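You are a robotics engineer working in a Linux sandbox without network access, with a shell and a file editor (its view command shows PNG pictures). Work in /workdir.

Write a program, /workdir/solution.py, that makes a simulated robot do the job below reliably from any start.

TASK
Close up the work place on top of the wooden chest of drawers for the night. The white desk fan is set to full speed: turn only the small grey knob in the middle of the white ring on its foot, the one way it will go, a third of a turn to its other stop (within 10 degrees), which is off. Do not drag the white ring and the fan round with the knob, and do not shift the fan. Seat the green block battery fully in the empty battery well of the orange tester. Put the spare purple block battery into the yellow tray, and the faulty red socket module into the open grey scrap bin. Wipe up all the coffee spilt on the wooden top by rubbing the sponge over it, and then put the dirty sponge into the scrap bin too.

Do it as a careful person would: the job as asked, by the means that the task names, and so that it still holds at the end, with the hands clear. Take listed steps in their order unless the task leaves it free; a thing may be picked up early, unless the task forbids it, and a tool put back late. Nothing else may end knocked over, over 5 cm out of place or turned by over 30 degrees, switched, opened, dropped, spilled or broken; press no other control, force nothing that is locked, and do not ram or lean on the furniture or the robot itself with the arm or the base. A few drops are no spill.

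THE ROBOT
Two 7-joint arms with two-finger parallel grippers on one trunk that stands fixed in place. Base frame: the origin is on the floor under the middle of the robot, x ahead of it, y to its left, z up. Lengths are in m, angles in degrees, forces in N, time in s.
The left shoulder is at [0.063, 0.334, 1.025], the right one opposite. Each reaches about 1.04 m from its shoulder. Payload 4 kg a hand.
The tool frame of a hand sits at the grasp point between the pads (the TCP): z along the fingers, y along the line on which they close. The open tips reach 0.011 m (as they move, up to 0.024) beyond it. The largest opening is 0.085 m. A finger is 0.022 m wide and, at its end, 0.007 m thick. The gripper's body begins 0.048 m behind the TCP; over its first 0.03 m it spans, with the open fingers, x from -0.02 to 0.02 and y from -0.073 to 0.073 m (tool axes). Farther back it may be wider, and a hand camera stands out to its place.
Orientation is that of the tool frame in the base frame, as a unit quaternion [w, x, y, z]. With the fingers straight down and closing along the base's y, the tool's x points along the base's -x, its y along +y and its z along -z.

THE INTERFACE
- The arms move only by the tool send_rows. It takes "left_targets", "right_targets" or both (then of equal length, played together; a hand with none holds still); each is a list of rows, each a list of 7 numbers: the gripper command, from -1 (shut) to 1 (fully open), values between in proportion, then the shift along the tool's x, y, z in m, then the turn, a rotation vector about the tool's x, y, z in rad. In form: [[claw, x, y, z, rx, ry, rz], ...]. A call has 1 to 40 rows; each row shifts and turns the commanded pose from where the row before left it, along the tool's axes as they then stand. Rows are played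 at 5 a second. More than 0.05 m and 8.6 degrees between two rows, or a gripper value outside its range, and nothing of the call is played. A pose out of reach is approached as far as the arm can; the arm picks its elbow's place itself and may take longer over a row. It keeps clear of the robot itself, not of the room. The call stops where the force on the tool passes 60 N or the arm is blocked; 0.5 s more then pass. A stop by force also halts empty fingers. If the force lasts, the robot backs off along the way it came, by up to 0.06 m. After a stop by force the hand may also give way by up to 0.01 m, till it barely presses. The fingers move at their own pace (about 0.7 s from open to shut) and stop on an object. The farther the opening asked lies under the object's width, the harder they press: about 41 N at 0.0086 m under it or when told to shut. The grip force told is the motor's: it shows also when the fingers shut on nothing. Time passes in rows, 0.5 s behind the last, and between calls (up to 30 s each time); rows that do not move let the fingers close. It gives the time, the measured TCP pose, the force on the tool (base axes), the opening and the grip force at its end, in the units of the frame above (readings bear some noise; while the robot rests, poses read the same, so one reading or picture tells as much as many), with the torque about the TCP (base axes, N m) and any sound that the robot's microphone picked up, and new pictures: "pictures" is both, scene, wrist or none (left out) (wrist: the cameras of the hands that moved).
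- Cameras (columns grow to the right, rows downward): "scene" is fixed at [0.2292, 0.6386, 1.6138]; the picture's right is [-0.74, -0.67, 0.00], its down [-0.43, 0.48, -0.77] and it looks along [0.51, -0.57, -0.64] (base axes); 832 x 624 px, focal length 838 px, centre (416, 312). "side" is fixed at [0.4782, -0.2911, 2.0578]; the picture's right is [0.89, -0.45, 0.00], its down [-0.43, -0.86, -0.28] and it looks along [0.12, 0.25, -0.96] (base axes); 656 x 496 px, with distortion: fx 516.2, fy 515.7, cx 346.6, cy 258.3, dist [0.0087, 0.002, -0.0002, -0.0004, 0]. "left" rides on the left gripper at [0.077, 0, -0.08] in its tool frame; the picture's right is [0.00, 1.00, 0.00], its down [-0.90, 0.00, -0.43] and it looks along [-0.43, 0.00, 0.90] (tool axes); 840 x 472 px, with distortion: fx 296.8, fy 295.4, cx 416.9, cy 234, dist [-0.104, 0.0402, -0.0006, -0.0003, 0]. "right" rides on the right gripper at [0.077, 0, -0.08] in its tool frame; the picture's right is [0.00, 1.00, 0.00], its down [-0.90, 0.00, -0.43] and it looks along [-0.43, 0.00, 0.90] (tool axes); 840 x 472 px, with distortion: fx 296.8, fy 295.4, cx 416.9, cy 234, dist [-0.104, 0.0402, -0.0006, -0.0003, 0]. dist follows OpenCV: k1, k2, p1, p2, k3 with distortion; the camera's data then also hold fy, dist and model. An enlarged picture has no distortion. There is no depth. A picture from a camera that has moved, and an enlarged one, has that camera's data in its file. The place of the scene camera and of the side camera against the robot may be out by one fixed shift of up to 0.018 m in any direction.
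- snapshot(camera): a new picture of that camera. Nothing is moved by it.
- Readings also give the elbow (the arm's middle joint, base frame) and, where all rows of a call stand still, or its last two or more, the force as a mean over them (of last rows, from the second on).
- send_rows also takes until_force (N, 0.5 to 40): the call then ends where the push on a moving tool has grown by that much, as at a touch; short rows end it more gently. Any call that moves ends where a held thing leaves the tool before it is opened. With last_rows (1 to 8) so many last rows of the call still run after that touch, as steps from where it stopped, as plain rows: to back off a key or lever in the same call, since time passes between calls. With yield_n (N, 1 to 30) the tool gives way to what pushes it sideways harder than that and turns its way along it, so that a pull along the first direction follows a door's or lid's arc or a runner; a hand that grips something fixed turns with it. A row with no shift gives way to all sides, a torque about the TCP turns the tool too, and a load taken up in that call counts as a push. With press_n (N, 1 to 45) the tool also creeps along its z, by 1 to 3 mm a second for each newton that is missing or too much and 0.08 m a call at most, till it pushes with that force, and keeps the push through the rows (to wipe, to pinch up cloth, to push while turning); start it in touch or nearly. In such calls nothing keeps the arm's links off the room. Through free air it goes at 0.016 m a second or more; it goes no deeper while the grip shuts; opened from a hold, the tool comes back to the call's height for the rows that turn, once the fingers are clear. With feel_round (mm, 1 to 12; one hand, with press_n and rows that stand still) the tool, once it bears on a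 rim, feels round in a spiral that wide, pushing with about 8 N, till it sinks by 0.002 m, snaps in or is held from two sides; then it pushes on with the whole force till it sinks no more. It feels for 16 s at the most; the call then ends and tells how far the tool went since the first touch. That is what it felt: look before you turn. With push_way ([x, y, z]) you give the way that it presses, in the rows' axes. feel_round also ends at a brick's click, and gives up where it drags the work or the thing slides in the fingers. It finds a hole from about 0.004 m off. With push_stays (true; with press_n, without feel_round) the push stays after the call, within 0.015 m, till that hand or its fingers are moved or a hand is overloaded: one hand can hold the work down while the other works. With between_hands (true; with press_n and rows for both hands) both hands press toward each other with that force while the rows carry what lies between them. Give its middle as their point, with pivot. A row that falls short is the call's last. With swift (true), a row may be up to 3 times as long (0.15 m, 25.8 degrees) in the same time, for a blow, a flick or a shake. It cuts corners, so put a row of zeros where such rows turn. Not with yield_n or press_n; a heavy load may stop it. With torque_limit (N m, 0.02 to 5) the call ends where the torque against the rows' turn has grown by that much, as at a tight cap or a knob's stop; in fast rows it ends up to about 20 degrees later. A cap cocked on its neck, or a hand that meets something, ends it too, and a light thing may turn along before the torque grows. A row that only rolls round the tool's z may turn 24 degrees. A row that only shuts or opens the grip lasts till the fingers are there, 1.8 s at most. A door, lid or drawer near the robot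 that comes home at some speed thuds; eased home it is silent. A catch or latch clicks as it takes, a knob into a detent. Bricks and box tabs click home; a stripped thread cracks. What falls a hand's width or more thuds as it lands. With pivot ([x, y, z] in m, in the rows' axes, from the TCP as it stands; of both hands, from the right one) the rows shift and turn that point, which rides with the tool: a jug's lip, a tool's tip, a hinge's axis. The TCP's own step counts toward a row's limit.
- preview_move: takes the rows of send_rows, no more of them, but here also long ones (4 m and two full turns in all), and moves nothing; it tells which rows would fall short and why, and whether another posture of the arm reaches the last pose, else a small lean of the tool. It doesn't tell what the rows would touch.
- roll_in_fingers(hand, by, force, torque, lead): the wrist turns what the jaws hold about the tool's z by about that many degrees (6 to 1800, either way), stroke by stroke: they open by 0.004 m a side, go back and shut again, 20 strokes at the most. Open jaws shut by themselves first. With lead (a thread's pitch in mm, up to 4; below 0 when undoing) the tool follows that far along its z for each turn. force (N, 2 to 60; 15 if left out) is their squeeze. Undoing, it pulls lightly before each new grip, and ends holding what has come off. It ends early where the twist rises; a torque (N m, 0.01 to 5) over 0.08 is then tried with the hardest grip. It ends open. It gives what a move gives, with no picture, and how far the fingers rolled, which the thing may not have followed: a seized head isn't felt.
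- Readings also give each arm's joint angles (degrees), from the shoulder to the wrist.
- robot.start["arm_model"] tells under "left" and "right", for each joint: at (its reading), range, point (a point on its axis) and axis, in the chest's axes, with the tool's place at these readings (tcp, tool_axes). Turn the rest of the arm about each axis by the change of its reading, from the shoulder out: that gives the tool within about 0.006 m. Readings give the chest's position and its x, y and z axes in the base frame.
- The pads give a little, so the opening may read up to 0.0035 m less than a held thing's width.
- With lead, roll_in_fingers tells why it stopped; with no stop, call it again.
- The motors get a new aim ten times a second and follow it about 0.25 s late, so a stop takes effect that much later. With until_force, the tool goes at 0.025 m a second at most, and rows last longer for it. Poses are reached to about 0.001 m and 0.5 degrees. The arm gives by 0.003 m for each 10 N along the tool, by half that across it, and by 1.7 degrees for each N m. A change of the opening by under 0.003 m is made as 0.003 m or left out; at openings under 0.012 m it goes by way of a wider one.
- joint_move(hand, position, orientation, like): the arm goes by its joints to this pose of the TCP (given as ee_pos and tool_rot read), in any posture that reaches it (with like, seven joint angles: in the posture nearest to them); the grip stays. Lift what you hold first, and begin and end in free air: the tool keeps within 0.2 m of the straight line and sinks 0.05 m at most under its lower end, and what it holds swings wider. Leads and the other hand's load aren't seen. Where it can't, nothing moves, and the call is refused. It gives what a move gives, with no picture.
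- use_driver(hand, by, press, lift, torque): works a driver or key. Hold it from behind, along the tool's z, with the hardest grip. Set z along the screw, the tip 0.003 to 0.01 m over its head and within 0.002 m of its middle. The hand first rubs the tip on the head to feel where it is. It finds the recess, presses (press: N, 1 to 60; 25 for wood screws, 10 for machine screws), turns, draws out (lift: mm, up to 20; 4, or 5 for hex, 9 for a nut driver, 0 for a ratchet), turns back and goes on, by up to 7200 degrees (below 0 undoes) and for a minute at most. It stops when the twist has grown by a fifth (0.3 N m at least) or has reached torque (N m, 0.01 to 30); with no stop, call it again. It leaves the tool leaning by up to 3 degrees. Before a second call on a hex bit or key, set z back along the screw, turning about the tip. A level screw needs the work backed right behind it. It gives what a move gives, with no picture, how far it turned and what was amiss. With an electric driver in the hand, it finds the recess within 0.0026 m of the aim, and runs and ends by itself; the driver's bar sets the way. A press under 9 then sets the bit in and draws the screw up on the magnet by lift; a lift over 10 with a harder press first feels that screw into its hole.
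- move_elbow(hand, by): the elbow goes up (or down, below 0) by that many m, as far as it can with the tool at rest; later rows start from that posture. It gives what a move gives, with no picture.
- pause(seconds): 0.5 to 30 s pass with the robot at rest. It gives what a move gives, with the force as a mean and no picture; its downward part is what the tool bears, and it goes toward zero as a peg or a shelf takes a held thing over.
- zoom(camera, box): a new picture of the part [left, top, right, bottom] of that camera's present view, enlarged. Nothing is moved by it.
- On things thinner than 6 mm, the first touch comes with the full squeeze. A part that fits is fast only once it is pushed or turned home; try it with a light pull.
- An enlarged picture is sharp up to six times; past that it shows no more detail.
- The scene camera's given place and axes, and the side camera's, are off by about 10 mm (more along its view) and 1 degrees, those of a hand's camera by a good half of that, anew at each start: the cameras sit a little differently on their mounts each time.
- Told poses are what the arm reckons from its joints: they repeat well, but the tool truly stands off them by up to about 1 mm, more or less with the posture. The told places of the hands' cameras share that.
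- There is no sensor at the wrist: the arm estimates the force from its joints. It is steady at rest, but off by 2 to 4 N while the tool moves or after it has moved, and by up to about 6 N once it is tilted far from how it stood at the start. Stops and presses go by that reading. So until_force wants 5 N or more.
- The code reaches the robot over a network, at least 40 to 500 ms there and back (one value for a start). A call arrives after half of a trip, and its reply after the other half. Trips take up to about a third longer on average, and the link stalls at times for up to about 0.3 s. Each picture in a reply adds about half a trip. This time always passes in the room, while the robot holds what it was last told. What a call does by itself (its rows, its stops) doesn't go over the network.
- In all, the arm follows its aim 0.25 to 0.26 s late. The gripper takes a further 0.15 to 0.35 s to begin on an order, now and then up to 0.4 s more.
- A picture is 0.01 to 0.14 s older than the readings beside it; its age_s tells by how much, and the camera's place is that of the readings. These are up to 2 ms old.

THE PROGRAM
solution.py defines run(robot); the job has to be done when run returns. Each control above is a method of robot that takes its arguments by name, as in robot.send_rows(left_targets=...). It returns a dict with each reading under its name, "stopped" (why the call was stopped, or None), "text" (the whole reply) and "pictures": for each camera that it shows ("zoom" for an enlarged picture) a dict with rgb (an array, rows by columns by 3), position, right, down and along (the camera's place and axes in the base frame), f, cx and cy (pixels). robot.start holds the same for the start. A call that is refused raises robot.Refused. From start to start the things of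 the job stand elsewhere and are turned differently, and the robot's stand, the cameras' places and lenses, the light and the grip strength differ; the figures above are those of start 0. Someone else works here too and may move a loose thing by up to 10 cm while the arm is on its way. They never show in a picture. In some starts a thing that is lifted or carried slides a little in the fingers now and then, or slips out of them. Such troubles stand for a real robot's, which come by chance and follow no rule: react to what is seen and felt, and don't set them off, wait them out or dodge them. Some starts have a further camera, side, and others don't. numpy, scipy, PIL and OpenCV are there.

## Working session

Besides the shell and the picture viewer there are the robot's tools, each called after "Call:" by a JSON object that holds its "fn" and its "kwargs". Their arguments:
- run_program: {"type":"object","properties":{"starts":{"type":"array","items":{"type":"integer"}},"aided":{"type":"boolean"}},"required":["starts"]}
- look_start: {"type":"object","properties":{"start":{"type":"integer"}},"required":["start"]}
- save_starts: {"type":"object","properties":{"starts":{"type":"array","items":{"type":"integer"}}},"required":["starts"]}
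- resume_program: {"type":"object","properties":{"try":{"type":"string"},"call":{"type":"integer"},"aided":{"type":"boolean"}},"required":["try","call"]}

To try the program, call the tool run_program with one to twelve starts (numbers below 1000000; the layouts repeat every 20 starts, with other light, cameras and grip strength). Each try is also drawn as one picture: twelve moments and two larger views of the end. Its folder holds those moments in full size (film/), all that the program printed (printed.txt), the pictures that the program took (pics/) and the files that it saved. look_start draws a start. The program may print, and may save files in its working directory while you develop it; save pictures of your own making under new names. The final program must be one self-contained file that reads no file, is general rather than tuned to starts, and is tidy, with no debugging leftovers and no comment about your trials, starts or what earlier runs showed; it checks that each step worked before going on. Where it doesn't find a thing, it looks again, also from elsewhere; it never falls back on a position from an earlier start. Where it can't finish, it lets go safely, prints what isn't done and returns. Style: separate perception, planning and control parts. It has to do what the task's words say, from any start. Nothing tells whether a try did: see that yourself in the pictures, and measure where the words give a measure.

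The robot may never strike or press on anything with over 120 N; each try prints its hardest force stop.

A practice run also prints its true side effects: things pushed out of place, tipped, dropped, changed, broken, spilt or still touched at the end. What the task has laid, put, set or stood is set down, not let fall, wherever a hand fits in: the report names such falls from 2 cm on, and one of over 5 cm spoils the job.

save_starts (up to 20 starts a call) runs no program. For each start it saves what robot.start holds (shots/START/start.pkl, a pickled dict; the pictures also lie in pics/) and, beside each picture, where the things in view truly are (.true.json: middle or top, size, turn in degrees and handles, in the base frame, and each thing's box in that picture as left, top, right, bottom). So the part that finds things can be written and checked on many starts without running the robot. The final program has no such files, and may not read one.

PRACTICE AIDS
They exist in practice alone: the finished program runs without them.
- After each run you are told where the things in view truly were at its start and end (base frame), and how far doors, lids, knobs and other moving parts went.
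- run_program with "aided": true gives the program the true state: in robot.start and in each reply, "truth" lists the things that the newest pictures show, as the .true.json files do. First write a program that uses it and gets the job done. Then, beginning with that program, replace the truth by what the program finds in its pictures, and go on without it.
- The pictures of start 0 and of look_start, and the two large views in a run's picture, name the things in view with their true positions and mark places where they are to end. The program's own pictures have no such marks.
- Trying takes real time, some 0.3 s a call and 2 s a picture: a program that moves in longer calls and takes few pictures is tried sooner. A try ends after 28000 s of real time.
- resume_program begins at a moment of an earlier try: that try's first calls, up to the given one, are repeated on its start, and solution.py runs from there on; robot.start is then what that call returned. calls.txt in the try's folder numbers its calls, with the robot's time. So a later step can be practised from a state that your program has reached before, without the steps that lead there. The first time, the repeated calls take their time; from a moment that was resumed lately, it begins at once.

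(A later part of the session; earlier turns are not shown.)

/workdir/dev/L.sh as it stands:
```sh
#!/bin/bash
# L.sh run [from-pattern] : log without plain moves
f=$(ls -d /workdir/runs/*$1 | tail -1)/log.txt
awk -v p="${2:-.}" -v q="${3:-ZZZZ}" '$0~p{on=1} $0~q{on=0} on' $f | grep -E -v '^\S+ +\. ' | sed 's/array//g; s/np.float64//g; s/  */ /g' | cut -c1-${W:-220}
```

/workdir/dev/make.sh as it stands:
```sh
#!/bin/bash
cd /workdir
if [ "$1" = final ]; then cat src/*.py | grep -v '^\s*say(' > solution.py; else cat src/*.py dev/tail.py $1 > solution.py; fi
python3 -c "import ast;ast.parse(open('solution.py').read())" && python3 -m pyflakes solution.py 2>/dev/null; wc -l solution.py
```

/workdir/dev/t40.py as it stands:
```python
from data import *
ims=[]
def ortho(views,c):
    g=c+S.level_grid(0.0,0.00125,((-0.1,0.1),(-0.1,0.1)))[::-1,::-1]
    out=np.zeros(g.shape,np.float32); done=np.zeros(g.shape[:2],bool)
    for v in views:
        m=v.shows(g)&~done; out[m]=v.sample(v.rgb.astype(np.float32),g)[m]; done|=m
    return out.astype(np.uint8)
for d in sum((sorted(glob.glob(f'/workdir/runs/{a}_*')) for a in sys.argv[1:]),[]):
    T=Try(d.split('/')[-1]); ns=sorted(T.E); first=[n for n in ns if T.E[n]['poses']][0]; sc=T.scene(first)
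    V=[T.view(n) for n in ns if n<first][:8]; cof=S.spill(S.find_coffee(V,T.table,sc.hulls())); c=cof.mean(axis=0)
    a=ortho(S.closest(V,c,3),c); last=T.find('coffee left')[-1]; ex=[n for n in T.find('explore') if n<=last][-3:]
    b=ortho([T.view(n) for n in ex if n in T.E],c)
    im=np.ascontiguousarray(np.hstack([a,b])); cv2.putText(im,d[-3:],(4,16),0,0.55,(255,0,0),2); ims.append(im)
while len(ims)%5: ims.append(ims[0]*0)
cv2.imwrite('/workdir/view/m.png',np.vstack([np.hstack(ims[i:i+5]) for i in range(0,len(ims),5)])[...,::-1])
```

Call:
{"fn": "run_program", "kwargs": {"starts": [280,281,283,286,289,292,295,296,298,299], "aided": false}}

```text
start 280: the program ran to its end; ended at 404 s after 257 calls; force stops 0; side effects: none; picture: runs/042_start280/film.png
truly, at the start (base frame, m): desk fan speed dial middle [0.697, -0.413, 0.887], turned to 120.0 degrees (shut 0.0, open 120.0); block battery middle [0.578, -0.325, 0.848], turned 152.0 degrees; battery well top [0.681, -0.115, 0.86], turned 180.0 degrees; block battery middle [0.761, -0.237, 0.848], turned 14.0 degrees; parts tray middle [0.84, -0.07, 0.848], turned -90.0 degrees; socket module middle [0.596, 0.055, 0.849], turned -31.0 degrees; scrap bin middle [0.868, 0.187, 0.902], turned -162.0 degrees; sponge middle [0.671, 0.314, 0.856]
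truly, at the end (base frame, m): desk fan speed dial middle [0.697, -0.413, 0.887], turned to 0.0 degrees (shut 0.0, open 120.0); block battery middle [0.678, -0.115, 0.868], turned 180.0 degrees; battery well top [0.678, -0.116, 0.86], turned 179.0 degrees; block battery middle [0.857, -0.058, 0.85], turned 104.0 degrees; parts tray middle [0.84, -0.07, 0.848], turned -90.0 degrees; socket module middle [0.899, 0.184, 0.853], turned -26.0 degrees; scrap bin middle [0.868, 0.187, 0.902], turned -162.0 degrees; sponge middle [0.867, 0.199, 0.874]; desk fan vanes middle [0.724, -0.421, 1.105], turned to 490376.5 degrees (shut 0.0, open 180.0); kitchen scale tare button middle [0.584, 0.415, 0.859], slid to -0.0 (shut 0.0, open 0.002); desk fan middle [0.764, -0.432, 1.039], turned -105.0 degrees; kitchen scale middle [0.67, 0.47, 0.849], turned -90.0 degrees; tester switch middle [0.622, -0.074, 0.881], slid to 0.0 (shut 0.0, open 0.016); continuity tester middle [0.648, -0.091, 0.861], turned 179.0 degrees
truly, parts that move: desk fan speed dial turns from 0 (shut) to 120 (open) degrees: 120 at the start, -0 to 120 on the way, 0 at the end; desk fan vanes turns from 0 (shut) to 180 (open) degrees: 109324 at the start, 109324 to 490376 on the way, 490376 at the end; tester switch slides from 0 (shut) to 16 (open) mm: 0 at the start, 0 to 0 on the way, 0 at the end; kitchen scale tare button slides from 0 (shut) to 2 (open) mm: -0 at the start, -0 to -0 on the way, -0 at the end; top left drawer unit drawer slides from 0 (shut) to 353 (open) mm: 0 at the start, 0 to 0 on the way, 0 at the end; silver terminal screw turns from 0 (shut) to 720 (open) degrees: 0 at the start, 0 to 0 on the way, 0 at the end; brass terminal screw turns from 0 (shut) to 720 (open) degrees: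 0 at the start, 0 to 0 on the way, 0 at the end; top right drawer unit drawer slides from 0 (shut) to 353 (open) mm: 0 at the start, 0 to 0 on the way, 0 at the end

start 281: the program ran to its end; ended at 525 s after 361 calls; force stops 0; side effects: none; picture: runs/042_start281/film.png
truly, at the start (base frame, m): desk fan speed dial middle [0.697, -0.463, 0.887], turned to 120.0 degrees (shut 0.0, open 120.0); block battery middle [0.622, -0.218, 0.848], turned -5.0 degrees; battery well top [0.681, -0.165, 0.86], turned 180.0 degrees; block battery middle [0.68, -0.055, 0.848], turned 89.0 degrees; parts tray middle [0.84, -0.12, 0.848], turned -90.0 degrees; socket module middle [0.597, -0.026, 0.849], turned 168.0 degrees; scrap bin middle [0.865, 0.096, 0.902], turned 105.0 degrees; sponge middle [0.599, 0.192, 0.856]; tester switch middle [0.624, -0.124, 0.881], slid to 0.0 (shut 0.0, open 0.016)
truly, at the end (base frame, m): desk fan speed dial middle [0.697, -0.463, 0.887], turned to 0.0 degrees (shut 0.0, open 120.0); block battery middle [0.678, -0.166, 0.868], turned 179.0 degrees; battery well top [0.678, -0.166, 0.86], turned 179.0 degrees; block battery middle [0.847, -0.15, 0.85], turned 26.0 degrees; parts tray middle [0.84, -0.12, 0.848], turned -90.0 degrees; socket module middle [0.872, 0.085, 0.853], turned 158.0 degrees; scrap bin middle [0.865, 0.096, 0.902], turned 105.0 degrees; sponge middle [0.893, 0.101, 0.875]; desk fan vanes middle [0.724, -0.471, 1.105], turned to 716906.4 degrees (shut 0.0, open 180.0); kitchen scale tare button middle [0.584, 0.365, 0.859], slid to -0.0 (shut 0.0, open 0.002); kitchen scale middle [0.67, 0.42, 0.849], turned -90.0 degrees; desk fan middle [0.764, -0.482, 1.039], turned -105.0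 degrees; tester switch middle [0.622, -0.124, 0.881], slid to 0.0 (shut 0.0, open 0.016); continuity tester middle [0.648, -0.141, 0.861], turned 179.0 degrees
truly, parts that move: desk fan speed dial turns from 0 (shut) to 120 (open) degrees: 120 at the start, -0 to 120 on the way, 0 at the end; tester switch slides from 0 (shut) to 16 (open) mm: 0 at the start, 0 to 0 on the way, 0 at the end; desk fan vanes turns from 0 (shut) to 180 (open) degrees: 105913 at the start, 105913 to 716906 on the way, 716906 at the end; kitchen scale tare button slides from 0 (shut) to 2 (open) mm: -0 at the start, -0 to -0 on the way, -0 at the end; top left drawer unit drawer slides from 0 (shut) to 353 (open) mm: 0 at the start, 0 to 0 on the way, 0 at the end; brass terminal screw turns from 0 (shut) to 720 (open) degrees: 0 at the start, 0 to 0 on the way, 0 at the end; silver terminal screw turns from 0 (shut) to 720 (open) degrees: 0 at the start, 0 to 0 on the way, 0 at the end; top right drawer unit drawer slides from 0 (shut) to 353 (open) mm: 0 at the start, 0 to 0 on the way, 0 at the end

start 283: the program ran to its end; ended at 406 s after 279 calls; force stops 0; side effects: none; picture: runs/042_start283/film.png
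truly, at the start (base frame, m): desk fan speed dial middle [0.697, -0.413, 0.887], turned to 120.0 degrees (shut 0.0, open 120.0); block battery middle [0.581, -0.347, 0.848], turned 107.0 degrees; battery well top [0.681, -0.115, 0.86], turned 180.0 degrees; block battery middle [0.735, -0.219, 0.848], turned -91.0 degrees; parts tray middle [0.84, -0.07, 0.848], turned -90.0 degrees; socket module middle [0.795, -0.21, 0.849], turned -90.0 degrees; scrap bin middle [0.917, 0.126, 0.902], turned 179.0 degrees; sponge middle [0.685, 0.247, 0.856]; tester switch middle [0.624, -0.074, 0.881], slid to 0.0 (shut 0.0, open 0.016)
truly, at the end (base frame, m): desk fan speed dial middle [0.697, -0.413, 0.887], turned to 0.0 degrees (shut 0.0, open 120.0); block battery middle [0.677, -0.115, 0.868], turned 179.0 degrees; battery well top [0.678, -0.116, 0.86], turned 179.0 degrees; block battery middle [0.859, -0.059, 0.85], turned -76.0 degrees; parts tray middle [0.84, -0.07, 0.848], turned -90.0 degrees; socket module middle [0.96, 0.12, 0.853], turned 180.0 degrees; scrap bin middle [0.917, 0.126, 0.902], turned 179.0 degrees; sponge middle [0.935, 0.148, 0.872]; desk fan vanes middle [0.724, -0.421, 1.105], turned to 452605.5 degrees (shut 0.0, open 180.0); kitchen scale tare button middle [0.584, 0.415, 0.859], slid to -0.0 (shut 0.0, open 0.002); desk fan middle [0.765, -0.432, 1.039], turned -105.0 degrees; kitchen scale middle [0.67, 0.47, 0.849], turned -90.0 degrees; tester switch middle [0.621, -0.074, 0.881], slid to 0.0 (shut 0.0, open 0.016); continuity tester middle [0.647, -0.091, 0.861], turned 179.0 degrees
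truly, parts that move: desk fan speed dial turns from 0 (shut) to 120 (open) degrees: 120 at the start, -0 to 120 on the way, 0 at the end; tester switch slides from 0 (shut) to 16 (open) mm: 0 at the start, 0 to 0 on the way, 0 at the end; desk fan vanes turns from 0 (shut) to 180 (open) degrees: 107008 at the start, 107008 to 452606 on the way, 452606 at the end; kitchen scale tare button slides from 0 (shut) to 2 (open) mm: -0 at the start, -0 to -0 on the way, -0 at the end; top left drawer unit drawer slides from 0 (shut) to 353 (open) mm: 0 at the start, 0 to 0 on the way, 0 at the end; top right drawer unit drawer slides from 0 (shut) to 353 (open) mm: 0 at the start, 0 to 0 on the way, 0 at the end; brass terminal screw turns from 0 (shut) to 720 (open) degrees: 0 at the start, 0 to 0 on the way, 0 at the end; silver terminal screw turns from 0 (shut) to 720 (open) degrees: 0 at the start, 0 to 0 on the way, 0 at the end

start 286: the program ran to its end; ended at 548 s after 304 calls; force stops 0; side effects: socket module was let fall 3 cm into its place; picture: runs/042_start286/film.png
truly, at the start (base frame, m): desk fan speed dial middle [0.747, -0.413, 0.887], turned to 120.0 degrees (shut 0.0, open 120.0); block battery middle [0.615, -0.35, 0.848], turned 5.0 degrees; battery well top [0.731, -0.115, 0.86], turned 180.0 degrees; block battery middle [0.609, -0.237, 0.848], turned -55.0 degrees; parts tray middle [0.89, -0.07, 0.848], turned -90.0 degrees; socket module middle [0.758, -0.201, 0.849], turned 77.0 degrees; scrap bin middle [0.956, 0.163, 0.902], turned 177.0 degrees; sponge middle [0.664, 0.292, 0.856]; tester switch middle [0.674, -0.074, 0.881], slid to 0.0 (shut 0.0, open 0.016)
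truly, at the end (base frame, m): desk fan speed dial middle [0.747, -0.413, 0.887], turned to 0.0 degrees (shut 0.0, open 120.0); block battery middle [0.727, -0.115, 0.868], turned -180.0 degrees; battery well top [0.727, -0.116, 0.86], turned 179.0 degrees; block battery middle [0.879, -0.038, 0.85], turned 22.0 degrees; parts tray middle [0.89, -0.07, 0.848], turned -90.0 degrees; socket module middle [0.956, 0.174, 0.866], turned -94.0 degrees; scrap bin middle [0.956, 0.163, 0.902], turned 177.0 degrees; sponge middle [0.929, 0.178, 0.891]; desk fan vanes middle [0.774, -0.421, 1.105], turned to 536116.6 degrees (shut 0.0, open 180.0); kitchen scale tare button middle [0.634, 0.415, 0.859], slid to -0.0 (shut 0.0, open 0.002); kitchen scale middle [0.72, 0.47, 0.849], turned -90.0 degrees; desk fan middle [0.815, -0.432, 1.039], turned -105.0 degrees; tester switch middle [0.671, -0.074, 0.881], slid to 0.0 (shut 0.0, open 0.016); continuity tester middle [0.696, -0.091, 0.861], turned 179.0 degrees
truly, parts that move: desk fan speed dial turns from 0 (shut) to 120 (open) degrees: 120 at the start, -0 to 120 on the way, 0 at the end; tester switch slides from 0 (shut) to 16 (open) mm: 0 at the start, 0 to 0 on the way, 0 at the end; desk fan vanes turns from 0 (shut) to 180 (open) degrees: 108903 at the start, 108903 to 536117 on the way, 536117 at the end; kitchen scale tare button slides from 0 (shut) to 2 (open) mm: -0 at the start, -0 to -0 on the way, -0 at the end; top left drawer unit drawer slides from 0 (shut) to 353 (open) mm: 0 at the start, 0 to 0 on the way, 0 at the end; top right drawer unit drawer slides from 0 (shut) to 353 (open) mm: 0 at the start, 0 to 0 on the way, 0 at the end; silver terminal screw turns from 0 (shut) to 720 (open) degrees: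 0 at the start, 0 to 0 on the way, 0 at the end; brass terminal screw turns from 0 (shut) to 720 (open) degrees: 0 at the start, 0 to 0 on the way, 0 at the end

start 289: the program ran to its end; ended at 343 s after 241 calls; force stops 0; side effects: none; picture: runs/042_start289/film.png
truly, at the start (base frame, m): desk fan speed dial middle [0.697, -0.363, 0.887], turned to 120.0 degrees (shut 0.0, open 120.0); block battery middle [0.639, -0.133, 0.848], turned 117.0 degrees; battery well top [0.681, -0.065, 0.86], turned 180.0 degrees; block battery middle [0.762, -0.178, 0.848], turned 24.0 degrees; parts tray middle [0.84, -0.02, 0.848], turned -90.0 degrees; socket module middle [0.575, 0.092, 0.849], turned -80.0 degrees; scrap bin middle [0.828, 0.271, 0.902], turned -176.0 degrees; sponge middle [0.604, 0.285, 0.856]; tester switch middle [0.624, -0.024, 0.881], slid to 0.0 (shut 0.0, open 0.016)
truly, at the end (base frame, m): desk fan speed dial middle [0.697, -0.363, 0.887], turned to 0.0 degrees (shut 0.0, open 120.0); block battery middle [0.678, -0.065, 0.868], turned 179.0 degrees; battery well top [0.679, -0.066, 0.86], turned 179.0 degrees; block battery middle [0.859, -0.016, 0.85], turned 98.0 degrees; parts tray middle [0.84, -0.02, 0.848], turned -90.0 degrees; socket module middle [0.859, 0.242, 0.853], turned -41.0 degrees; scrap bin middle [0.828, 0.271, 0.902], turned -176.0 degrees; sponge middle [0.843, 0.276, 0.872]; desk fan vanes middle [0.724, -0.371, 1.105], turned to 437658.1 degrees (shut 0.0, open 180.0); kitchen scale tare button middle [0.584, 0.465, 0.859], slid to -0.0 (shut 0.0, open 0.002); desk fan middle [0.764, -0.382, 1.039], turned -105.0 degrees; kitchen scale middle [0.67, 0.52, 0.849], turned -90.0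 degrees
truly, parts that move: desk fan speed dial turns from 0 (shut) to 120 (open) degrees: 120 at the start, -0 to 120 on the way, 0 at the end; tester switch slides from 0 (shut) to 16 (open) mm: 0 at the start, 0 to 0 on the way, 0 at the end; desk fan vanes turns from 0 (shut) to 180 (open) degrees: 109451 at the start, 109451 to 437658 on the way, 437658 at the end; kitchen scale tare button slides from 0 (shut) to 2 (open) mm: -0 at the start, -0 to -0 on the way, -0 at the end; silver terminal screw turns from 0 (shut) to 720 (open) degrees: 0 at the start, 0 to 0 on the way, 0 at the end; brass terminal screw turns from 0 (shut) to 720 (open) degrees: 0 at the start, 0 to 0 on the way, -0 at the end; top left drawer unit drawer slides from 0 (shut) to 353 (open) mm: 0 at the start, 0 to 0 on the way, 0 at the end; top right drawer unit drawer slides from 0 (shut) to 353 (open) mm: 0 at the start, 0 to 0 on the way, 0 at the end

start 292: the program ran to its end; ended at 446 s after 313 calls; force stops 0; side effects: none; picture: runs/042_start292/film.png
truly, at the start (base frame, m): desk fan speed dial middle [0.697, -0.463, 0.887], turned to 120.0 degrees (shut 0.0, open 120.0); block battery middle [0.562, -0.367, 0.848], turned -15.0 degrees; battery well top [0.681, -0.165, 0.86], turned 180.0 degrees; block battery middle [0.676, -0.258, 0.848], turned 154.0 degrees; parts tray middle [0.84, -0.12, 0.848], turned -90.0 degrees; socket module middle [0.76, -0.059, 0.849], turned 53.0 degrees; scrap bin middle [0.92, 0.144, 0.902], turned 0.0 degrees; sponge middle [0.669, 0.204, 0.856]; tester switch middle [0.624, -0.124, 0.881], slid to 0.0 (shut 0.0, open 0.016)
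truly, at the end (base frame, m): desk fan speed dial middle [0.697, -0.463, 0.887], turned to 0.0 degrees (shut 0.0, open 120.0); block battery middle [0.679, -0.164, 0.868], turned -179.0 degrees; battery well top [0.679, -0.166, 0.86], turned 180.0 degrees; block battery middle [0.83, -0.151, 0.85], turned 153.0 degrees; parts tray middle [0.84, -0.12, 0.848], turned -90.0 degrees; socket module middle [0.967, 0.126, 0.853], turned -179.0 degrees; scrap bin middle [0.92, 0.144, 0.902], turned 0.0 degrees; sponge middle [0.921, 0.138, 0.891]; desk fan vanes middle [0.724, -0.471, 1.105], turned to 445969.5 degrees (shut 0.0, open 180.0); kitchen scale tare button middle [0.584, 0.365, 0.859], slid to -0.0 (shut 0.0, open 0.002); kitchen scale middle [0.67, 0.42, 0.849], turned -90.0 degrees; desk fan middle [0.764, -0.482, 1.039], turned -105.0 degrees; tester switch middle [0.623, -0.124, 0.881], slid to 0.0 (shut 0.0, open 0.016); continuity tester middle [0.648, -0.14, 0.861], turned 180.0 degrees
truly, parts that move: desk fan speed dial turns from 0 (shut) to 120 (open) degrees: 120 at the start, 0 to 120 on the way, 0 at the end; tester switch slides from 0 (shut) to 16 (open) mm: 0 at the start, 0 to 0 on the way, 0 at the end; desk fan vanes turns from 0 (shut) to 180 (open) degrees: 106713 at the start, 106713 to 445970 on the way, 445970 at the end; kitchen scale tare button slides from 0 (shut) to 2 (open) mm: -0 at the start, -0 to -0 on the way, -0 at the end; top left drawer unit drawer slides from 0 (shut) to 353 (open) mm: 0 at the start, 0 to 0 on the way, 0 at the end; brass terminal screw turns from 0 (shut) to 720 (open) degrees: 0 at the start, 0 to 0 on the way, 0 at the end; silver terminal screw turns from 0 (shut) to 720 (open) degrees: 0 at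 the start, 0 to 0 on the way, 0 at the end; top right drawer unit drawer slides from 0 (shut) to 353 (open) mm: 0 at the start, 0 to 0 on the way, 0 at the end

start 295: the program ran to its end; ended at 428 s after 276 calls; force stops 0; side effects: none; picture: runs/042_start295/film.png
truly, at the start (base frame, m): desk fan speed dial middle [0.697, -0.413, 0.887], turned to 120.0 degrees (shut 0.0, open 120.0); block battery middle [0.562, -0.379, 0.848], turned -86.0 degrees; battery well top [0.681, -0.115, 0.86], turned 180.0 degrees; block battery middle [0.737, -0.224, 0.848], turned 168.0 degrees; parts tray middle [0.84, -0.07, 0.848], turned -90.0 degrees; socket module middle [0.597, 0.179, 0.849], turned 106.0 degrees; scrap bin middle [0.849, 0.175, 0.902], turned -13.0 degrees; sponge middle [0.685, 0.294, 0.856]; tester switch middle [0.624, -0.074, 0.881], slid to 0.0 (shut 0.0, open 0.016)
truly, at the end (base frame, m): desk fan speed dial middle [0.697, -0.413, 0.887], turned to 0.1 degrees (shut 0.0, open 120.0); block battery middle [0.678, -0.115, 0.868], turned -180.0 degrees; battery well top [0.678, -0.116, 0.86], turned 179.0 degrees; block battery middle [0.851, -0.095, 0.85], turned -131.0 degrees; parts tray middle [0.84, -0.07, 0.848], turned -90.0 degrees; socket module middle [0.883, 0.18, 0.853], turned -61.0 degrees; scrap bin middle [0.849, 0.175, 0.902], turned -13.0 degrees; sponge middle [0.853, 0.166, 0.872]; desk fan vanes middle [0.724, -0.421, 1.105], turned to 476007.7 degrees (shut 0.0, open 180.0); kitchen scale tare button middle [0.584, 0.415, 0.859], slid to -0.0 (shut 0.0, open 0.002); desk fan middle [0.765, -0.432, 1.039], turned -105.0 degrees; kitchen scale middle [0.67, 0.47, 0.849], turned -90.0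 degrees; tester switch middle [0.622, -0.074, 0.881], slid to 0.0 (shut 0.0, open 0.016); continuity tester middle [0.648, -0.09, 0.861], turned 179.0 degrees
truly, parts that move: desk fan speed dial turns from 0 (shut) to 120 (open) degrees: 120 at the start, 0.1 to 120 on the way, 0.1 at the end; tester switch slides from 0 (shut) to 16 (open) mm: 0 at the start, 0 to 0 on the way, 0 at the end; desk fan vanes turns from 0 (shut) to 180 (open) degrees: 108482 at the start, 108482 to 476008 on the way, 476008 at the end; kitchen scale tare button slides from 0 (shut) to 2 (open) mm: -0 at the start, -0 to -0 on the way, -0 at the end; top left drawer unit drawer slides from 0 (shut) to 353 (open) mm: 0 at the start, 0 to 0 on the way, 0 at the end; silver terminal screw turns from 0 (shut) to 720 (open) degrees: 0 at the start, 0 to 0 on the way, 0 at the end; brass terminal screw turns from 0 (shut) to 720 (open) degrees: 0 at the start, 0 to 0 on the way, 0 at the end; top right drawer unit drawer slides from 0 (shut) to 353 (open) mm: 0 at the start, 0 to 0 on the way, 0 at the end

start 296: the program ran to its end; ended at 458 s after 239 calls; force stops 0; side effects: none; picture: runs/042_start296/film.png
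truly, at the start (base frame, m): desk fan speed dial middle [0.697, -0.413, 0.887], turned to 120.0 degrees (shut 0.0, open 120.0); block battery middle [0.579, -0.288, 0.848], turned -99.0 degrees; battery well top [0.681, -0.115, 0.86], turned 180.0 degrees; block battery middle [0.703, -0.209, 0.848], turned 9.0 degrees; parts tray middle [0.84, -0.07, 0.848], turned -90.0 degrees; socket module middle [0.839, 0.035, 0.849], turned 44.0 degrees; scrap bin middle [0.892, 0.216, 0.902], turned 3.0 degrees; sponge middle [0.668, 0.289, 0.856]; tester switch middle [0.624, -0.074, 0.881], slid to 0.0 (shut 0.0, open 0.016)
truly, at the end (base frame, m): desk fan speed dial middle [0.697, -0.413, 0.887], turned to 0.1 degrees (shut 0.0, open 120.0); block battery middle [0.677, -0.116, 0.868], turned -180.0 degrees; battery well top [0.678, -0.116, 0.86], turned 179.0 degrees; block battery middle [0.852, -0.094, 0.85], turned 24.0 degrees; parts tray middle [0.84, -0.07, 0.848], turned -90.0 degrees; socket module middle [0.928, 0.191, 0.853], turned 41.0 degrees; scrap bin middle [0.892, 0.216, 0.902], turned 3.0 degrees; sponge middle [0.905, 0.209, 0.872]; desk fan vanes middle [0.724, -0.421, 1.105], turned to 535877.3 degrees (shut 0.0, open 180.0); kitchen scale tare button middle [0.584, 0.415, 0.859], slid to -0.0 (shut 0.0, open 0.002); desk fan middle [0.765, -0.432, 1.039], turned -105.0 degrees; kitchen scale middle [0.67, 0.47, 0.849], turned -90.0 degrees; tester switch middle [0.621, -0.074, 0.881], slid to 0.0 (shut 0.0, open 0.016); continuity tester middle [0.647, -0.09, 0.861], turned 179.0 degrees
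truly, parts that move: desk fan speed dial turns from 0 (shut) to 120 (open) degrees: 120 at the start, 0.1 to 120 on the way, 0.1 at the end; tester switch slides from 0 (shut) to 16 (open) mm: 0 at the start, 0 to 0 on the way, 0 at the end; desk fan vanes turns from 0 (shut) to 180 (open) degrees: 109030 at the start, 109030 to 535877 on the way, 535877 at the end; kitchen scale tare button slides from 0 (shut) to 2 (open) mm: -0 at the start, -0 to -0 on the way, -0 at the end; top left drawer unit drawer slides from 0 (shut) to 353 (open) mm: 0 at the start, 0 to 0 on the way, 0 at the end; silver terminal screw turns from 0 (shut) to 720 (open) degrees: 0 at the start, 0 to 0 on the way, -0 at the end; brass terminal screw turns from 0 (shut) to 720 (open) degrees: 0 at the start, 0 to 0 on the way, -0 at the end; top right drawer unit drawer slides from 0 (shut) to 353 (open) mm: 0 at the start, 0 to 0 on the way, 0 at the end

start 298: the program ran to its end; ended at 451 s after 251 calls; force stops 0; side effects: none; picture: runs/042_start298/film.png
truly, at the start (base frame, m): desk fan speed dial middle [0.697, -0.463, 0.887], turned to 120.0 degrees (shut 0.0, open 120.0); block battery middle [0.599, -0.277, 0.848], turned -121.0 degrees; battery well top [0.681, -0.165, 0.86], turned 180.0 degrees; block battery middle [0.681, -0.264, 0.848], turned 49.0 degrees; parts tray middle [0.84, -0.12, 0.848], turned -90.0 degrees; socket module middle [0.754, -0.139, 0.849], turned 89.0 degrees; scrap bin middle [0.815, 0.131, 0.902], turned 1.0 degrees; sponge middle [0.624, 0.26, 0.856]; tester switch middle [0.624, -0.124, 0.881], slid to 0.0 (shut 0.0, open 0.016); kitchen scale tare button middle [0.584, 0.365, 0.859], slid to -0.0 (shut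 0.0, open 0.002)
truly, at the end (base frame, m): desk fan speed dial middle [0.697, -0.463, 0.887], turned to 0.1 degrees (shut 0.0, open 120.0); block battery middle [0.679, -0.165, 0.868], turned 180.0 degrees; battery well top [0.679, -0.166, 0.86], turned 179.0 degrees; block battery middle [0.852, -0.145, 0.85], turned 49.0 degrees; parts tray middle [0.84, -0.12, 0.848], turned -90.0 degrees; socket module middle [0.822, 0.159, 0.853], turned 48.0 degrees; scrap bin middle [0.815, 0.131, 0.902], turned 1.0 degrees; sponge middle [0.821, 0.107, 0.868]; desk fan vanes middle [0.724, -0.471, 1.105], turned to 517956.7 degrees (shut 0.0, open 180.0); kitchen scale tare button middle [0.584, 0.365, 0.859], slid to -0.0 (shut 0.0, open 0.002); kitchen scale middle [0.67, 0.42, 0.849], turned -90.0 degrees; desk fan middle [0.764, -0.482, 1.039], turned -105.0 degrees; tester switch middle [0.622, -0.124, 0.881], slid to 0.0 (shut 0.0, open 0.016); continuity tester middle [0.648, -0.14, 0.861], turned 179.0 degrees; parts bin middle [0.7, 0.78, 1.16], turned -90.0 degrees
truly, parts that move: desk fan speed dial turns from 0 (shut) to 120 (open) degrees: 120 at the start, 0.1 to 120 on the way, 0.1 at the end; tester switch slides from 0 (shut) to 16 (open) mm: 0 at the start, 0 to 0 on the way, 0 at the end; kitchen scale tare button slides from 0 (shut) to 2 (open) mm: -0 at the start, -0 to -0 on the way, -0 at the end; desk fan vanes turns from 0 (shut) to 180 (open) degrees: 108061 at the start, 108061 to 517957 on the way, 517957 at the end; top left drawer unit drawer slides from 0 (shut) to 353 (open) mm: 0 at the start, 0 to 0 on the way, 0 at the end; brass terminal screw turns from 0 (shut) to 720 (open) degrees: 0 at the start, 0 to 0 on the way, 0 at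 the end; silver terminal screw turns from 0 (shut) to 720 (open) degrees: 0 at the start, 0 to 0 on the way, 0 at the end; top right drawer unit drawer slides from 0 (shut) to 353 (open) mm: 0 at the start, 0 to 0 on the way, 0 at the end

start 299: the program ran to its end; ended at 451 s after 261 calls; force stops 0; side effects: none; picture: runs/042_start299/film.png
truly, at the start (base frame, m): desk fan speed dial middle [0.697, -0.463, 0.887], turned to 120.0 degrees (shut 0.0, open 120.0); block battery middle [0.571, -0.319, 0.848], turned -153.0 degrees; battery well top [0.681, -0.165, 0.86], turned 180.0 degrees; block battery middle [0.633, -0.25, 0.848], turned 88.0 degrees; parts tray middle [0.84, -0.12, 0.848], turned -90.0 degrees; socket module middle [0.946, -0.032, 0.849], turned 142.0 degrees; scrap bin middle [0.908, 0.217, 0.902], turned -5.0 degrees; sponge middle [0.634, 0.243, 0.856]; tester switch middle [0.624, -0.124, 0.881], slid to 0.0 (shut 0.0, open 0.016)
truly, at the end (base frame, m): desk fan speed dial middle [0.697, -0.463, 0.887], turned to 0.0 degrees (shut 0.0, open 120.0); block battery middle [0.677, -0.166, 0.868], turned 179.0 degrees; battery well top [0.677, -0.166, 0.86], turned 179.0 degrees; block battery middle [0.851, -0.145, 0.85], turned -138.0 degrees; parts tray middle [0.84, -0.12, 0.848], turned -90.0 degrees; socket module middle [0.883, 0.248, 0.854], turned -164.0 degrees; scrap bin middle [0.908, 0.217, 0.902], turned -5.0 degrees; sponge middle [0.907, 0.22, 0.872]; desk fan vanes middle [0.724, -0.471, 1.105], turned to 503200.9 degrees (shut 0.0, open 180.0); kitchen scale tare button middle [0.584, 0.365, 0.859], slid to -0.0 (shut 0.0, open 0.002); kitchen scale middle [0.67, 0.42, 0.849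], turned -90.0 degrees; desk fan middle [0.764, -0.482, 1.039], turned -105.0 degrees; tester switch middle [0.621, -0.124, 0.881], slid to 0.0 (shut 0.0, open 0.016); continuity tester middle [0.647, -0.141, 0.861], turned 179.0 degrees; parts bin middle [0.7, 0.78, 1.16], turned -90.0 degrees
truly, parts that move: desk fan speed dial turns from 0 (shut) to 120 (open) degrees: 120 at the start, -0 to 120 on the way, 0 at the end; tester switch slides from 0 (shut) to 16 (open) mm: 0 at the start, 0 to 0 on the way, 0 at the end; desk fan vanes turns from 0 (shut) to 180 (open) degrees: 108440 at the start, 108440 to 503201 on the way, 503201 at the end; kitchen scale tare button slides from 0 (shut) to 2 (open) mm: -0 at the start, -0 to -0 on the way, -0 at the end; top left drawer unit drawer slides from 0 (shut) to 353 (open) mm: 0 at the start, 0 to 0 on the way, 0 at the end; brass terminal screw turns from 0 (shut) to 720 (open) degrees: 0 at the start, 0 to 0 on the way, 0 at the end; silver terminal screw turns from 0 (shut) to 720 (open) degrees: 0 at the start, 0 to 0 on the way, 0 at the end; top right drawer unit drawer slides from 0 (shut) to 353 (open) mm: 0 at the start, 0 to 0 on the way, 0 at the end
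```

```bash
cd /workdir; grep -c . runs/042_*/printed.txt; grep -H -E "TROUBLE|SLIP|CLINGS|NOTICED|MISSED|Not done|coffee left" runs/042_*/log.txt | cut -c1-220; cd dev; python3 t40.py 042
```

```text
runs/042_start280/printed.txt:0
runs/042_start281/printed.txt:0
runs/042_start283/printed.txt:0
runs/042_start286/printed.txt:0
runs/042_start289/printed.txt:0
runs/042_start292/printed.txt:0
runs/042_start295/printed.txt:0
runs/042_start296/printed.txt:0
runs/042_start298/printed.txt:0
runs/042_start299/printed.txt:0
runs/042_start280/log.txt:[330|199] coffee left []
runs/042_start280/log.txt:[357|223] MISSED sponge 0.0734
runs/042_start281/log.txt:[186|109] SLIP green battery 
runs/042_start281/log.txt:[281|185] MISSED purple battery 0.0465
runs/042_start281/log.txt:[450|303] coffee left []
runs/042_start283/log.txt:[335|222] coffee left []
runs/042_start283/log.txt:[362|245] MISSED sponge 0.0757
runs/042_start286/log.txt:[448|244] coffee left []
runs/042_start286/log.txt:[481|268] MISSED sponge 0.0755
runs/042_start289/log.txt:[315|221] coffee left []
runs/042_start292/log.txt:[112|70] MISSED green battery 0.0463
runs/042_start292/log.txt:[379|264] coffee left []
runs/042_start295/log.txt:[356|219] coffee left []
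runs/042_start295/log.txt:[384|243] MISSED sponge 0.0757
runs/042_start296/log.txt:[414|218] coffee left []
runs/042_start298/log.txt:[136|71] MISSED green battery 0.0464
runs/042_start298/log.txt:[281|166] SLIP red module 
runs/042_start298/log.txt:[397|224] coffee left []
runs/042_start299/log.txt:[377|214] coffee left []
```

View /workdir/view/m.png

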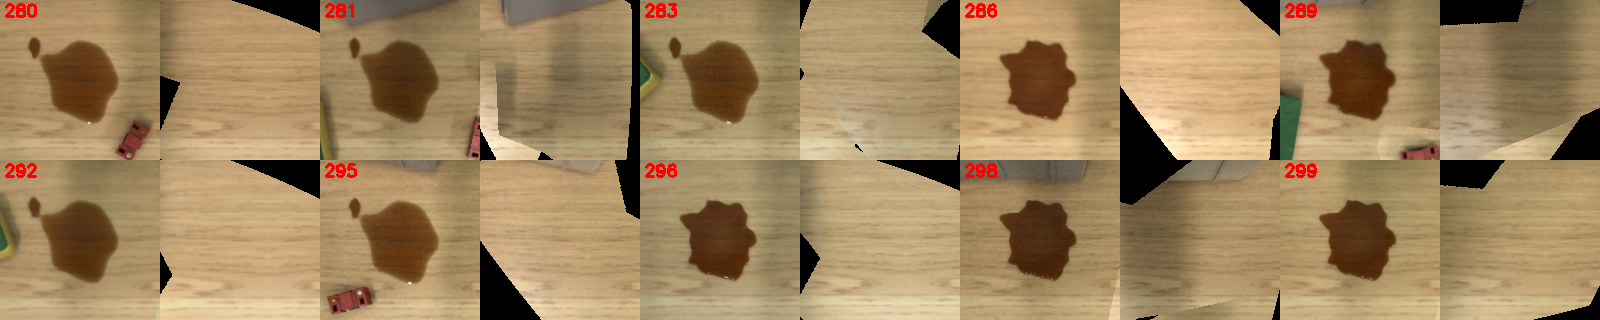

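```bash
cd /workdir/dev; cat t41.py | head -40; python3 t41.py 042_start280 042_start283 042_start286 042_start289 042_start292 042_start295 042_start296 042_start299; cd ..; W=190 dev/L.sh 042_start283 | tail -32
```

```text
from data import *
import re
from scipy.ndimage import gaussian_filter
ims=[]
for tag in sys.argv[1:]:
    T=Try(tag); ns=sorted(T.E); first=[n for n in ns if T.E[n]['poses']][0]; sc=T.scene(first)
    V=[T.view(n) for n in ns if n<first][:8]; cof=S.spill(S.find_coffee(V,T.table,sc.hulls())); c=cof.mean(axis=0)
    g=c+S.level_grid(0.0,0.0007,((-0.11,0.11),(-0.11,0.11)))[::-1,::-1]
    last=T.find('coffee left')[-1]; v=T.view([n for n in T.find('explore') if n<=last][-3:][0])
    col=v.sample(v.colour,g); r=np.log((col[...,0]+5)/(col[...,2]+5)); r=gaussian_filter(r,2); m=v.shows(g); r=r-np.median(r[m])
    im=np.clip(128+r*700,0,255).astype(np.uint8)*m; im=np.ascontiguousarray(np.dstack([im]*3))
    px=lambda p:(int((c[1]+0.11-p[1])/0.0007),int((c[0]+0.11-p[0])/0.0007))
    mk=np.zeros(im.shape[:2],np.uint8); [cv2.circle(mk,px(p),2,1,-1) for p in cof]; cv2.drawContours(im,cv2.findContours(mk,0,1)[0],-1,(0,255,0),1)
    L=open(T.dir+'/log.txt').read().split('\n')
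    for i,l in enumerate(L):
        if '] press' in l:
            a,b=[np.array(re.search(r'send \w \d+ \[([^\]]*)\]',L[k])[1].split(),float) for k in (i-1,i+1)]
            cv2.arrowedLine(im,px(a),px(b),(255,0,0),1,tipLength=0.08)
    cv2.putText(im,tag[-3:],(4,16),0,0.55,(255,0,0),2); ims.append(im)
cv2.imwrite('/workdir/view/m.png',np.hstack(ims)[...,::-1])
[335|222] coffee left []
[335|222] ===== put the sponge into the scrap bin
[335|222] plan on OntoTable left w60 p0 sk0 L0 c66 f0 at [0.703 0.234 0.87 ]
[348|228] release True (([0.4, 0.4, 1.7]), ([0.1, 0.2, 0. ])) fall 0 
[351|233] rides 2699 6.08 1.23 1.0
[354|237] rides 3081 5.7 0.94 1.0
[355|238] after 
[355|238] plan sponge IntoBin left w60 p15 sk0 L40 c49 f30 at [0.924 0.141 0.928]
[358|241] relocate sponge 0.3 (([0.5, 0.6, 0. ]), ([ 0. , 0. , -0.6]))
[358|241] seen sponge (([0.703, 0.235, 0.856]), -121)
[360|243] relocate sponge 0.3 (([-0.1, -0.2, 0. ]), ([0. , 0. , 0.1]))
[360|243] seen sponge (([0.703, 0.234, 0.856]), -120)
[362|245] relocate sponge 4.5 (([-1.8, -0.3, 0. ]), ([0. , 0. , 1.3]))
[362|245] seen sponge False
[362|245] MISSED sponge 0.0757
[365|248] relocate sponge 0.3 (([-0.1, 0.3, 0. ]), ([0., 0., 0.]))
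[365|248] seen sponge (([0.703, 0.235, 0.856]), -120)
[365|248] plan sponge IntoBin left w60 p15 sk0 L40 c49 f30 at [0.924 0.141 0.928]
[369|252] relocate sponge 0.3 (([0.2, 0.9, 0. ]), ([ 0. , 0. , -0.3]))
[369|252] seen sponge (([0.704, 0.236, 0.856]), -121)
[371|254] relocate sponge 0.2 (([-0.5, -0.6, 0. ]), ([0., 0., 0.]))
[371|254] seen sponge (([0.703, 0.235, 0.856]), -121)
[374|256] relocate sponge 5.2 (([-1.1, -0.6, 0. ]), ([0. , 0. , 1.1]))
[374|256] seen sponge False
[383|262] relocate scrap bin 3.6 (([-2.1, 0.5, 0. ]), ([ 0. , 0. , -0.1]))
[383|262] seen scrap bin (([0.917, 0.124, 0.903]), -1)
[392|265] release True (([ 0.7, 1.1, -1.2]), ([ 0.1, -0.2, -0.1])) fall 30 
[396|270] rides 6281 25.8 1.72 1.25
[400|274] rides 13271 11.74 1.8 1.3
[401|275] after 
[401|276] in bin sponge 4.11
[406|279] real 1075 cpu 25
```

View /workdir/view/m.png

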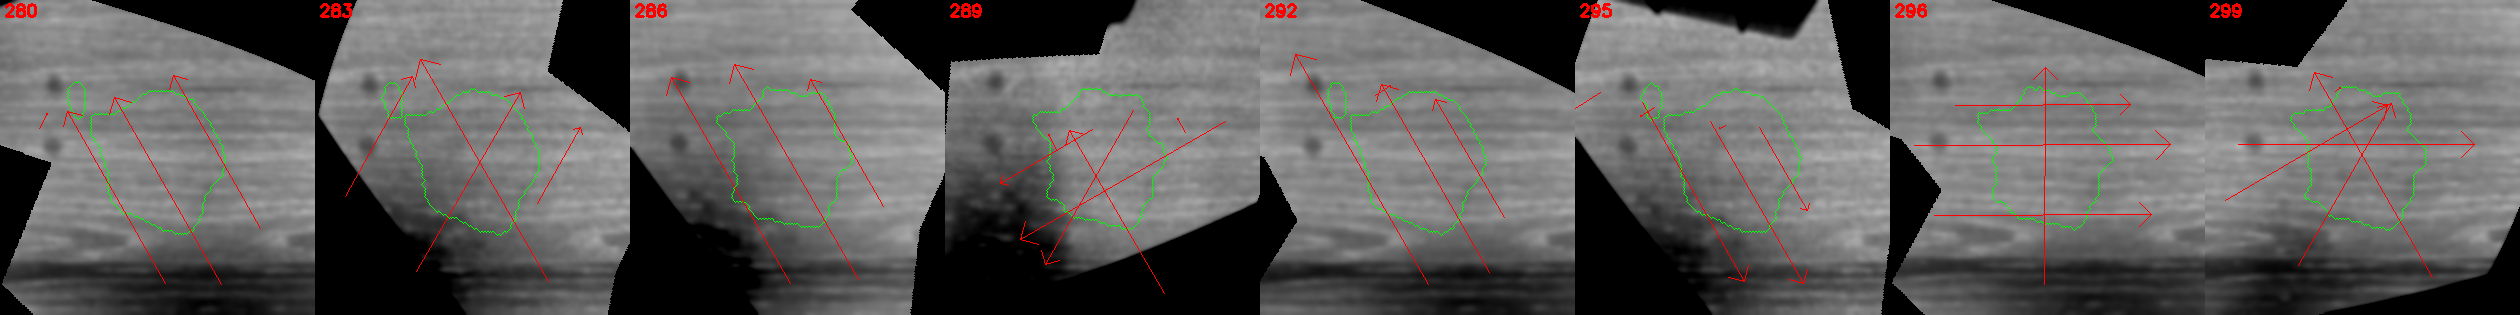

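```bash
cd /workdir; cp -r src src_ok042; dev/make.sh final; python3 -m pyflakes solution.py; which pyflakes flake8 pylint pycodestyle ruff; awk 'length>120' solution.py | wc -l; awk '{ if (length>m) m=length } END {print m}' solution.py; grep -n -E "say\(|versus|true_|delta\(|describe|truth|print\(|open\(" solution.py; sed -n 1,180p solution.py
```

```text
2481 solution.py
12
131
2476:            print(f'Not done: {name} ({fault}).')
2481:        print(f'Not done: take the hands away ({fault}).')
"""Close up the work place: fan off, batteries and module put away, coffee wiped up.

The file has five parts: geometry, perception, planning, control and the job itself.
Lengths are in metres, angles in degrees and forces in newtons. A pose is a 4 x 4 matrix.
"""
import copy
import itertools
import re
from contextlib import suppress
from dataclasses import dataclass, field, replace

import cv2
import numpy as np
from scipy.ndimage import gaussian_filter, gaussian_filter1d, minimum_filter1d
from scipy.optimize import least_squares
from scipy.spatial.transform import Rotation

# ======================================================================================
# Geometry
# ======================================================================================

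X, Y, Z = np.eye(3)
FINGERS_DOWN = np.diag([-1.0, 1.0, -1.0])
FULL_OPENING = 0.0853


class Trouble(Exception):
    """A step could not be carried out."""


class Slipped(Trouble):
    """A thing has left the fingers before they were opened."""


def spin(axis, degrees):
    """Rotation matrix about an axis; a stack of them for an array of angles."""
    return Rotation.from_rotvec(np.radians(degrees)[..., None] * axis).as_matrix()


def frame(position=(0.0, 0.0, 0.0), rotation=np.eye(3)):
    position = np.asarray(position, float)
    pose = np.zeros(np.broadcast_shapes(position.shape[:-1], rotation.shape[:-2]) + (4, 4))
    pose[..., :3, :3], pose[..., :3, 3], pose[..., 3, 3] = rotation, position, 1.0
    return pose


def upright(x, y, z, yaw=0.0):
    return frame((x, y, z), spin(Z, yaw))


def inverse(pose):
    return np.linalg.inv(pose)


def carry(pose, points):
    """Points given in a frame, as seen from outside it."""
    return np.asarray(points) @ np.swapaxes(pose[..., :3, :3], -1, -2) + pose[..., None, :3, 3]


def shifted(pose, offset):
    return frame(pose[..., :3, 3] + offset, pose[..., :3, :3])


def turned(pose, yaw):
    """A pose turned on the spot about the vertical."""
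    return frame(pose[..., :3, 3], spin(Z, yaw) @ pose[..., :3, :3])


def backed(pose, distance):
    """A tool pose drawn back along its fingers."""
    return shifted(pose, -np.asarray(distance)[..., None] * pose[..., :3, 2])


def heading(vector):
    return np.degrees(np.arctan2(vector[..., 1], vector[..., 0]))


def direction(degrees):
    angle = np.radians(degrees)
    return np.stack([np.cos(angle), np.sin(angle), np.zeros_like(angle)], -1)


def wrap(degrees, period=360.0):
    return (degrees + period / 2) % period - period / 2


def length(vector):
    return np.linalg.norm(vector, axis=-1)


def angle_between(pose, other):
    return np.degrees(Rotation.from_matrix(pose[:3, :3].T @ other[:3, :3]).magnitude())


def differ(pose, other, distance, angle):
    return length(pose[:3, 3] - other[:3, 3]) > distance or angle_between(pose, other) > angle


def moved(pose, other, distance, angle):
    """Like differ, for things whose two ends may be mixed up."""
    return differ(pose, other, distance, angle) and differ(turned(pose, 180.0), other, distance, angle)


def tool_pose(position, yaw, lean=0.0, toward=0.0):
    """Fingers down and turned by yaw, then leant so that they point toward a heading."""
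    return frame(position, spin(direction(toward - 90.0), lean) @ spin(Z, yaw) @ FINGERS_DOWN)


def yaw_and_tilt(pose):
    """Splits a tool pose into its yaw and the rotation vector of its lean."""
    fingers = pose[..., :3, 2]
    axis = np.cross(-Z, fingers)
    sine = np.maximum(length(axis), 1e-9)
    tilt = axis * (np.arctan2(sine, -fingers[..., 2]) / sine)[..., None]
    level = Rotation.from_rotvec(-tilt).as_matrix() @ pose[..., :3, :3] @ FINGERS_DOWN
    return heading(level[..., 0]), tilt


def box_corners(low, high):
    return np.array(list(itertools.product(*zip(low, high))))


def hull_of(pose, size):
    """The corners of a box that is centred on a pose."""
    return carry(pose, box_corners(-np.array(size) / 2, np.array(size) / 2))


def within(pose, size, points, margin=0.0):
    """Which points lie over the footprint of a box."""
    return (np.abs(carry(inverse(pose), points)[..., :2]) < np.array(size[:2]) / 2 + margin).all(axis=-1)


def circle(radius, height, count=24):
    return radius * direction(np.arange(count) * 360.0 / count) + height * Z


SHOULDER = {'left': np.array([0.06, 0.33, 1.0247]), 'right': np.array([0.06, -0.33, 1.0247])}
UPPER_ARM, FOREARM, WRIST_TO_TCP = 0.4208, 0.3143, 0.3095
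REACH = 0.732


def fingertip(opening):
    """How far the fingertips reach beyond the TCP at an opening."""
    return np.sqrt(0.05715 ** 2 - (opening / 2 - 0.006) ** 2) - 0.03285


def wrist_offset(side, pose):
    return pose[..., :3, 3] - WRIST_TO_TCP * pose[..., :3, 2] - SHOULDER[side]


def elbow_offset(side, pose):
    """The elbow at its highest, from the shoulder."""
    wrist = wrist_offset(side, pose)
    span = length(wrist)[..., None]
    along = wrist / span
    up = Z - along[..., 2:] * along
    cosine = np.clip((UPPER_ARM ** 2 + span ** 2 - FOREARM ** 2) / (2 * UPPER_ARM * span), -1, 1)
    return UPPER_ARM * (cosine * along + np.sqrt(1 - cosine ** 2) * up / length(up)[..., None])


def winding(side, pose):
    """The tool's yaw counted from the arm's plane; the wrist's stop lies at 0 and 360."""
    return (yaw_and_tilt(pose)[0] - heading(wrist_offset(side, pose))) % 360.0


def interpolate(side, start, end, step=0.04, turn=7.5):
    """Poses from start (left out) to end that turn the wrist the way it can go."""
    (_, tilt0), (_, tilt1) = yaw_and_tilt(start), yaw_and_tilt(end)
    yaw0, yaw1 = (heading(wrist_offset(side, p)) + winding(side, p) for p in (start, end))
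    shift = end[:3, 3] - start[:3, 3]
    swing = np.hypot(yaw1 - yaw0, np.degrees(length(tilt1 - tilt0))) * 1.1
    count = int(max(1, np.ceil(length(shift) / step), np.ceil(swing / turn)))
    share = np.arange(1, count + 1)[:, None] / count
    tilt = Rotation.from_rotvec(tilt0 + share * (tilt1 - tilt0)).as_matrix()
    return frame(start[:3, 3] + share * shift,
                 tilt @ spin(Z, yaw0 + share[:, 0] * (yaw1 - yaw0)) @ FINGERS_DOWN)


# ======================================================================================
# Perception
python3.13: No module named pyflakes
which: no pyflakes in (/usr/local/sbin:/usr/local/bin:/usr/sbin:/usr/bin:/sbin:/bin)
which: no flake8 in (/usr/local/sbin:/usr/local/bin:/usr/sbin:/usr/bin:/sbin:/bin)
which: no pylint in (/usr/local/sbin:/usr/local/bin:/usr/sbin:/usr/bin:/sbin:/bin)
which: no pycodestyle in (/usr/local/sbin:/usr/local/bin:/usr/sbin:/usr/bin:/sbin:/bin)
which: no ruff in (/usr/local/sbin:/usr/local/bin:/usr/sbin:/usr/bin:/sbin:/bin)
```

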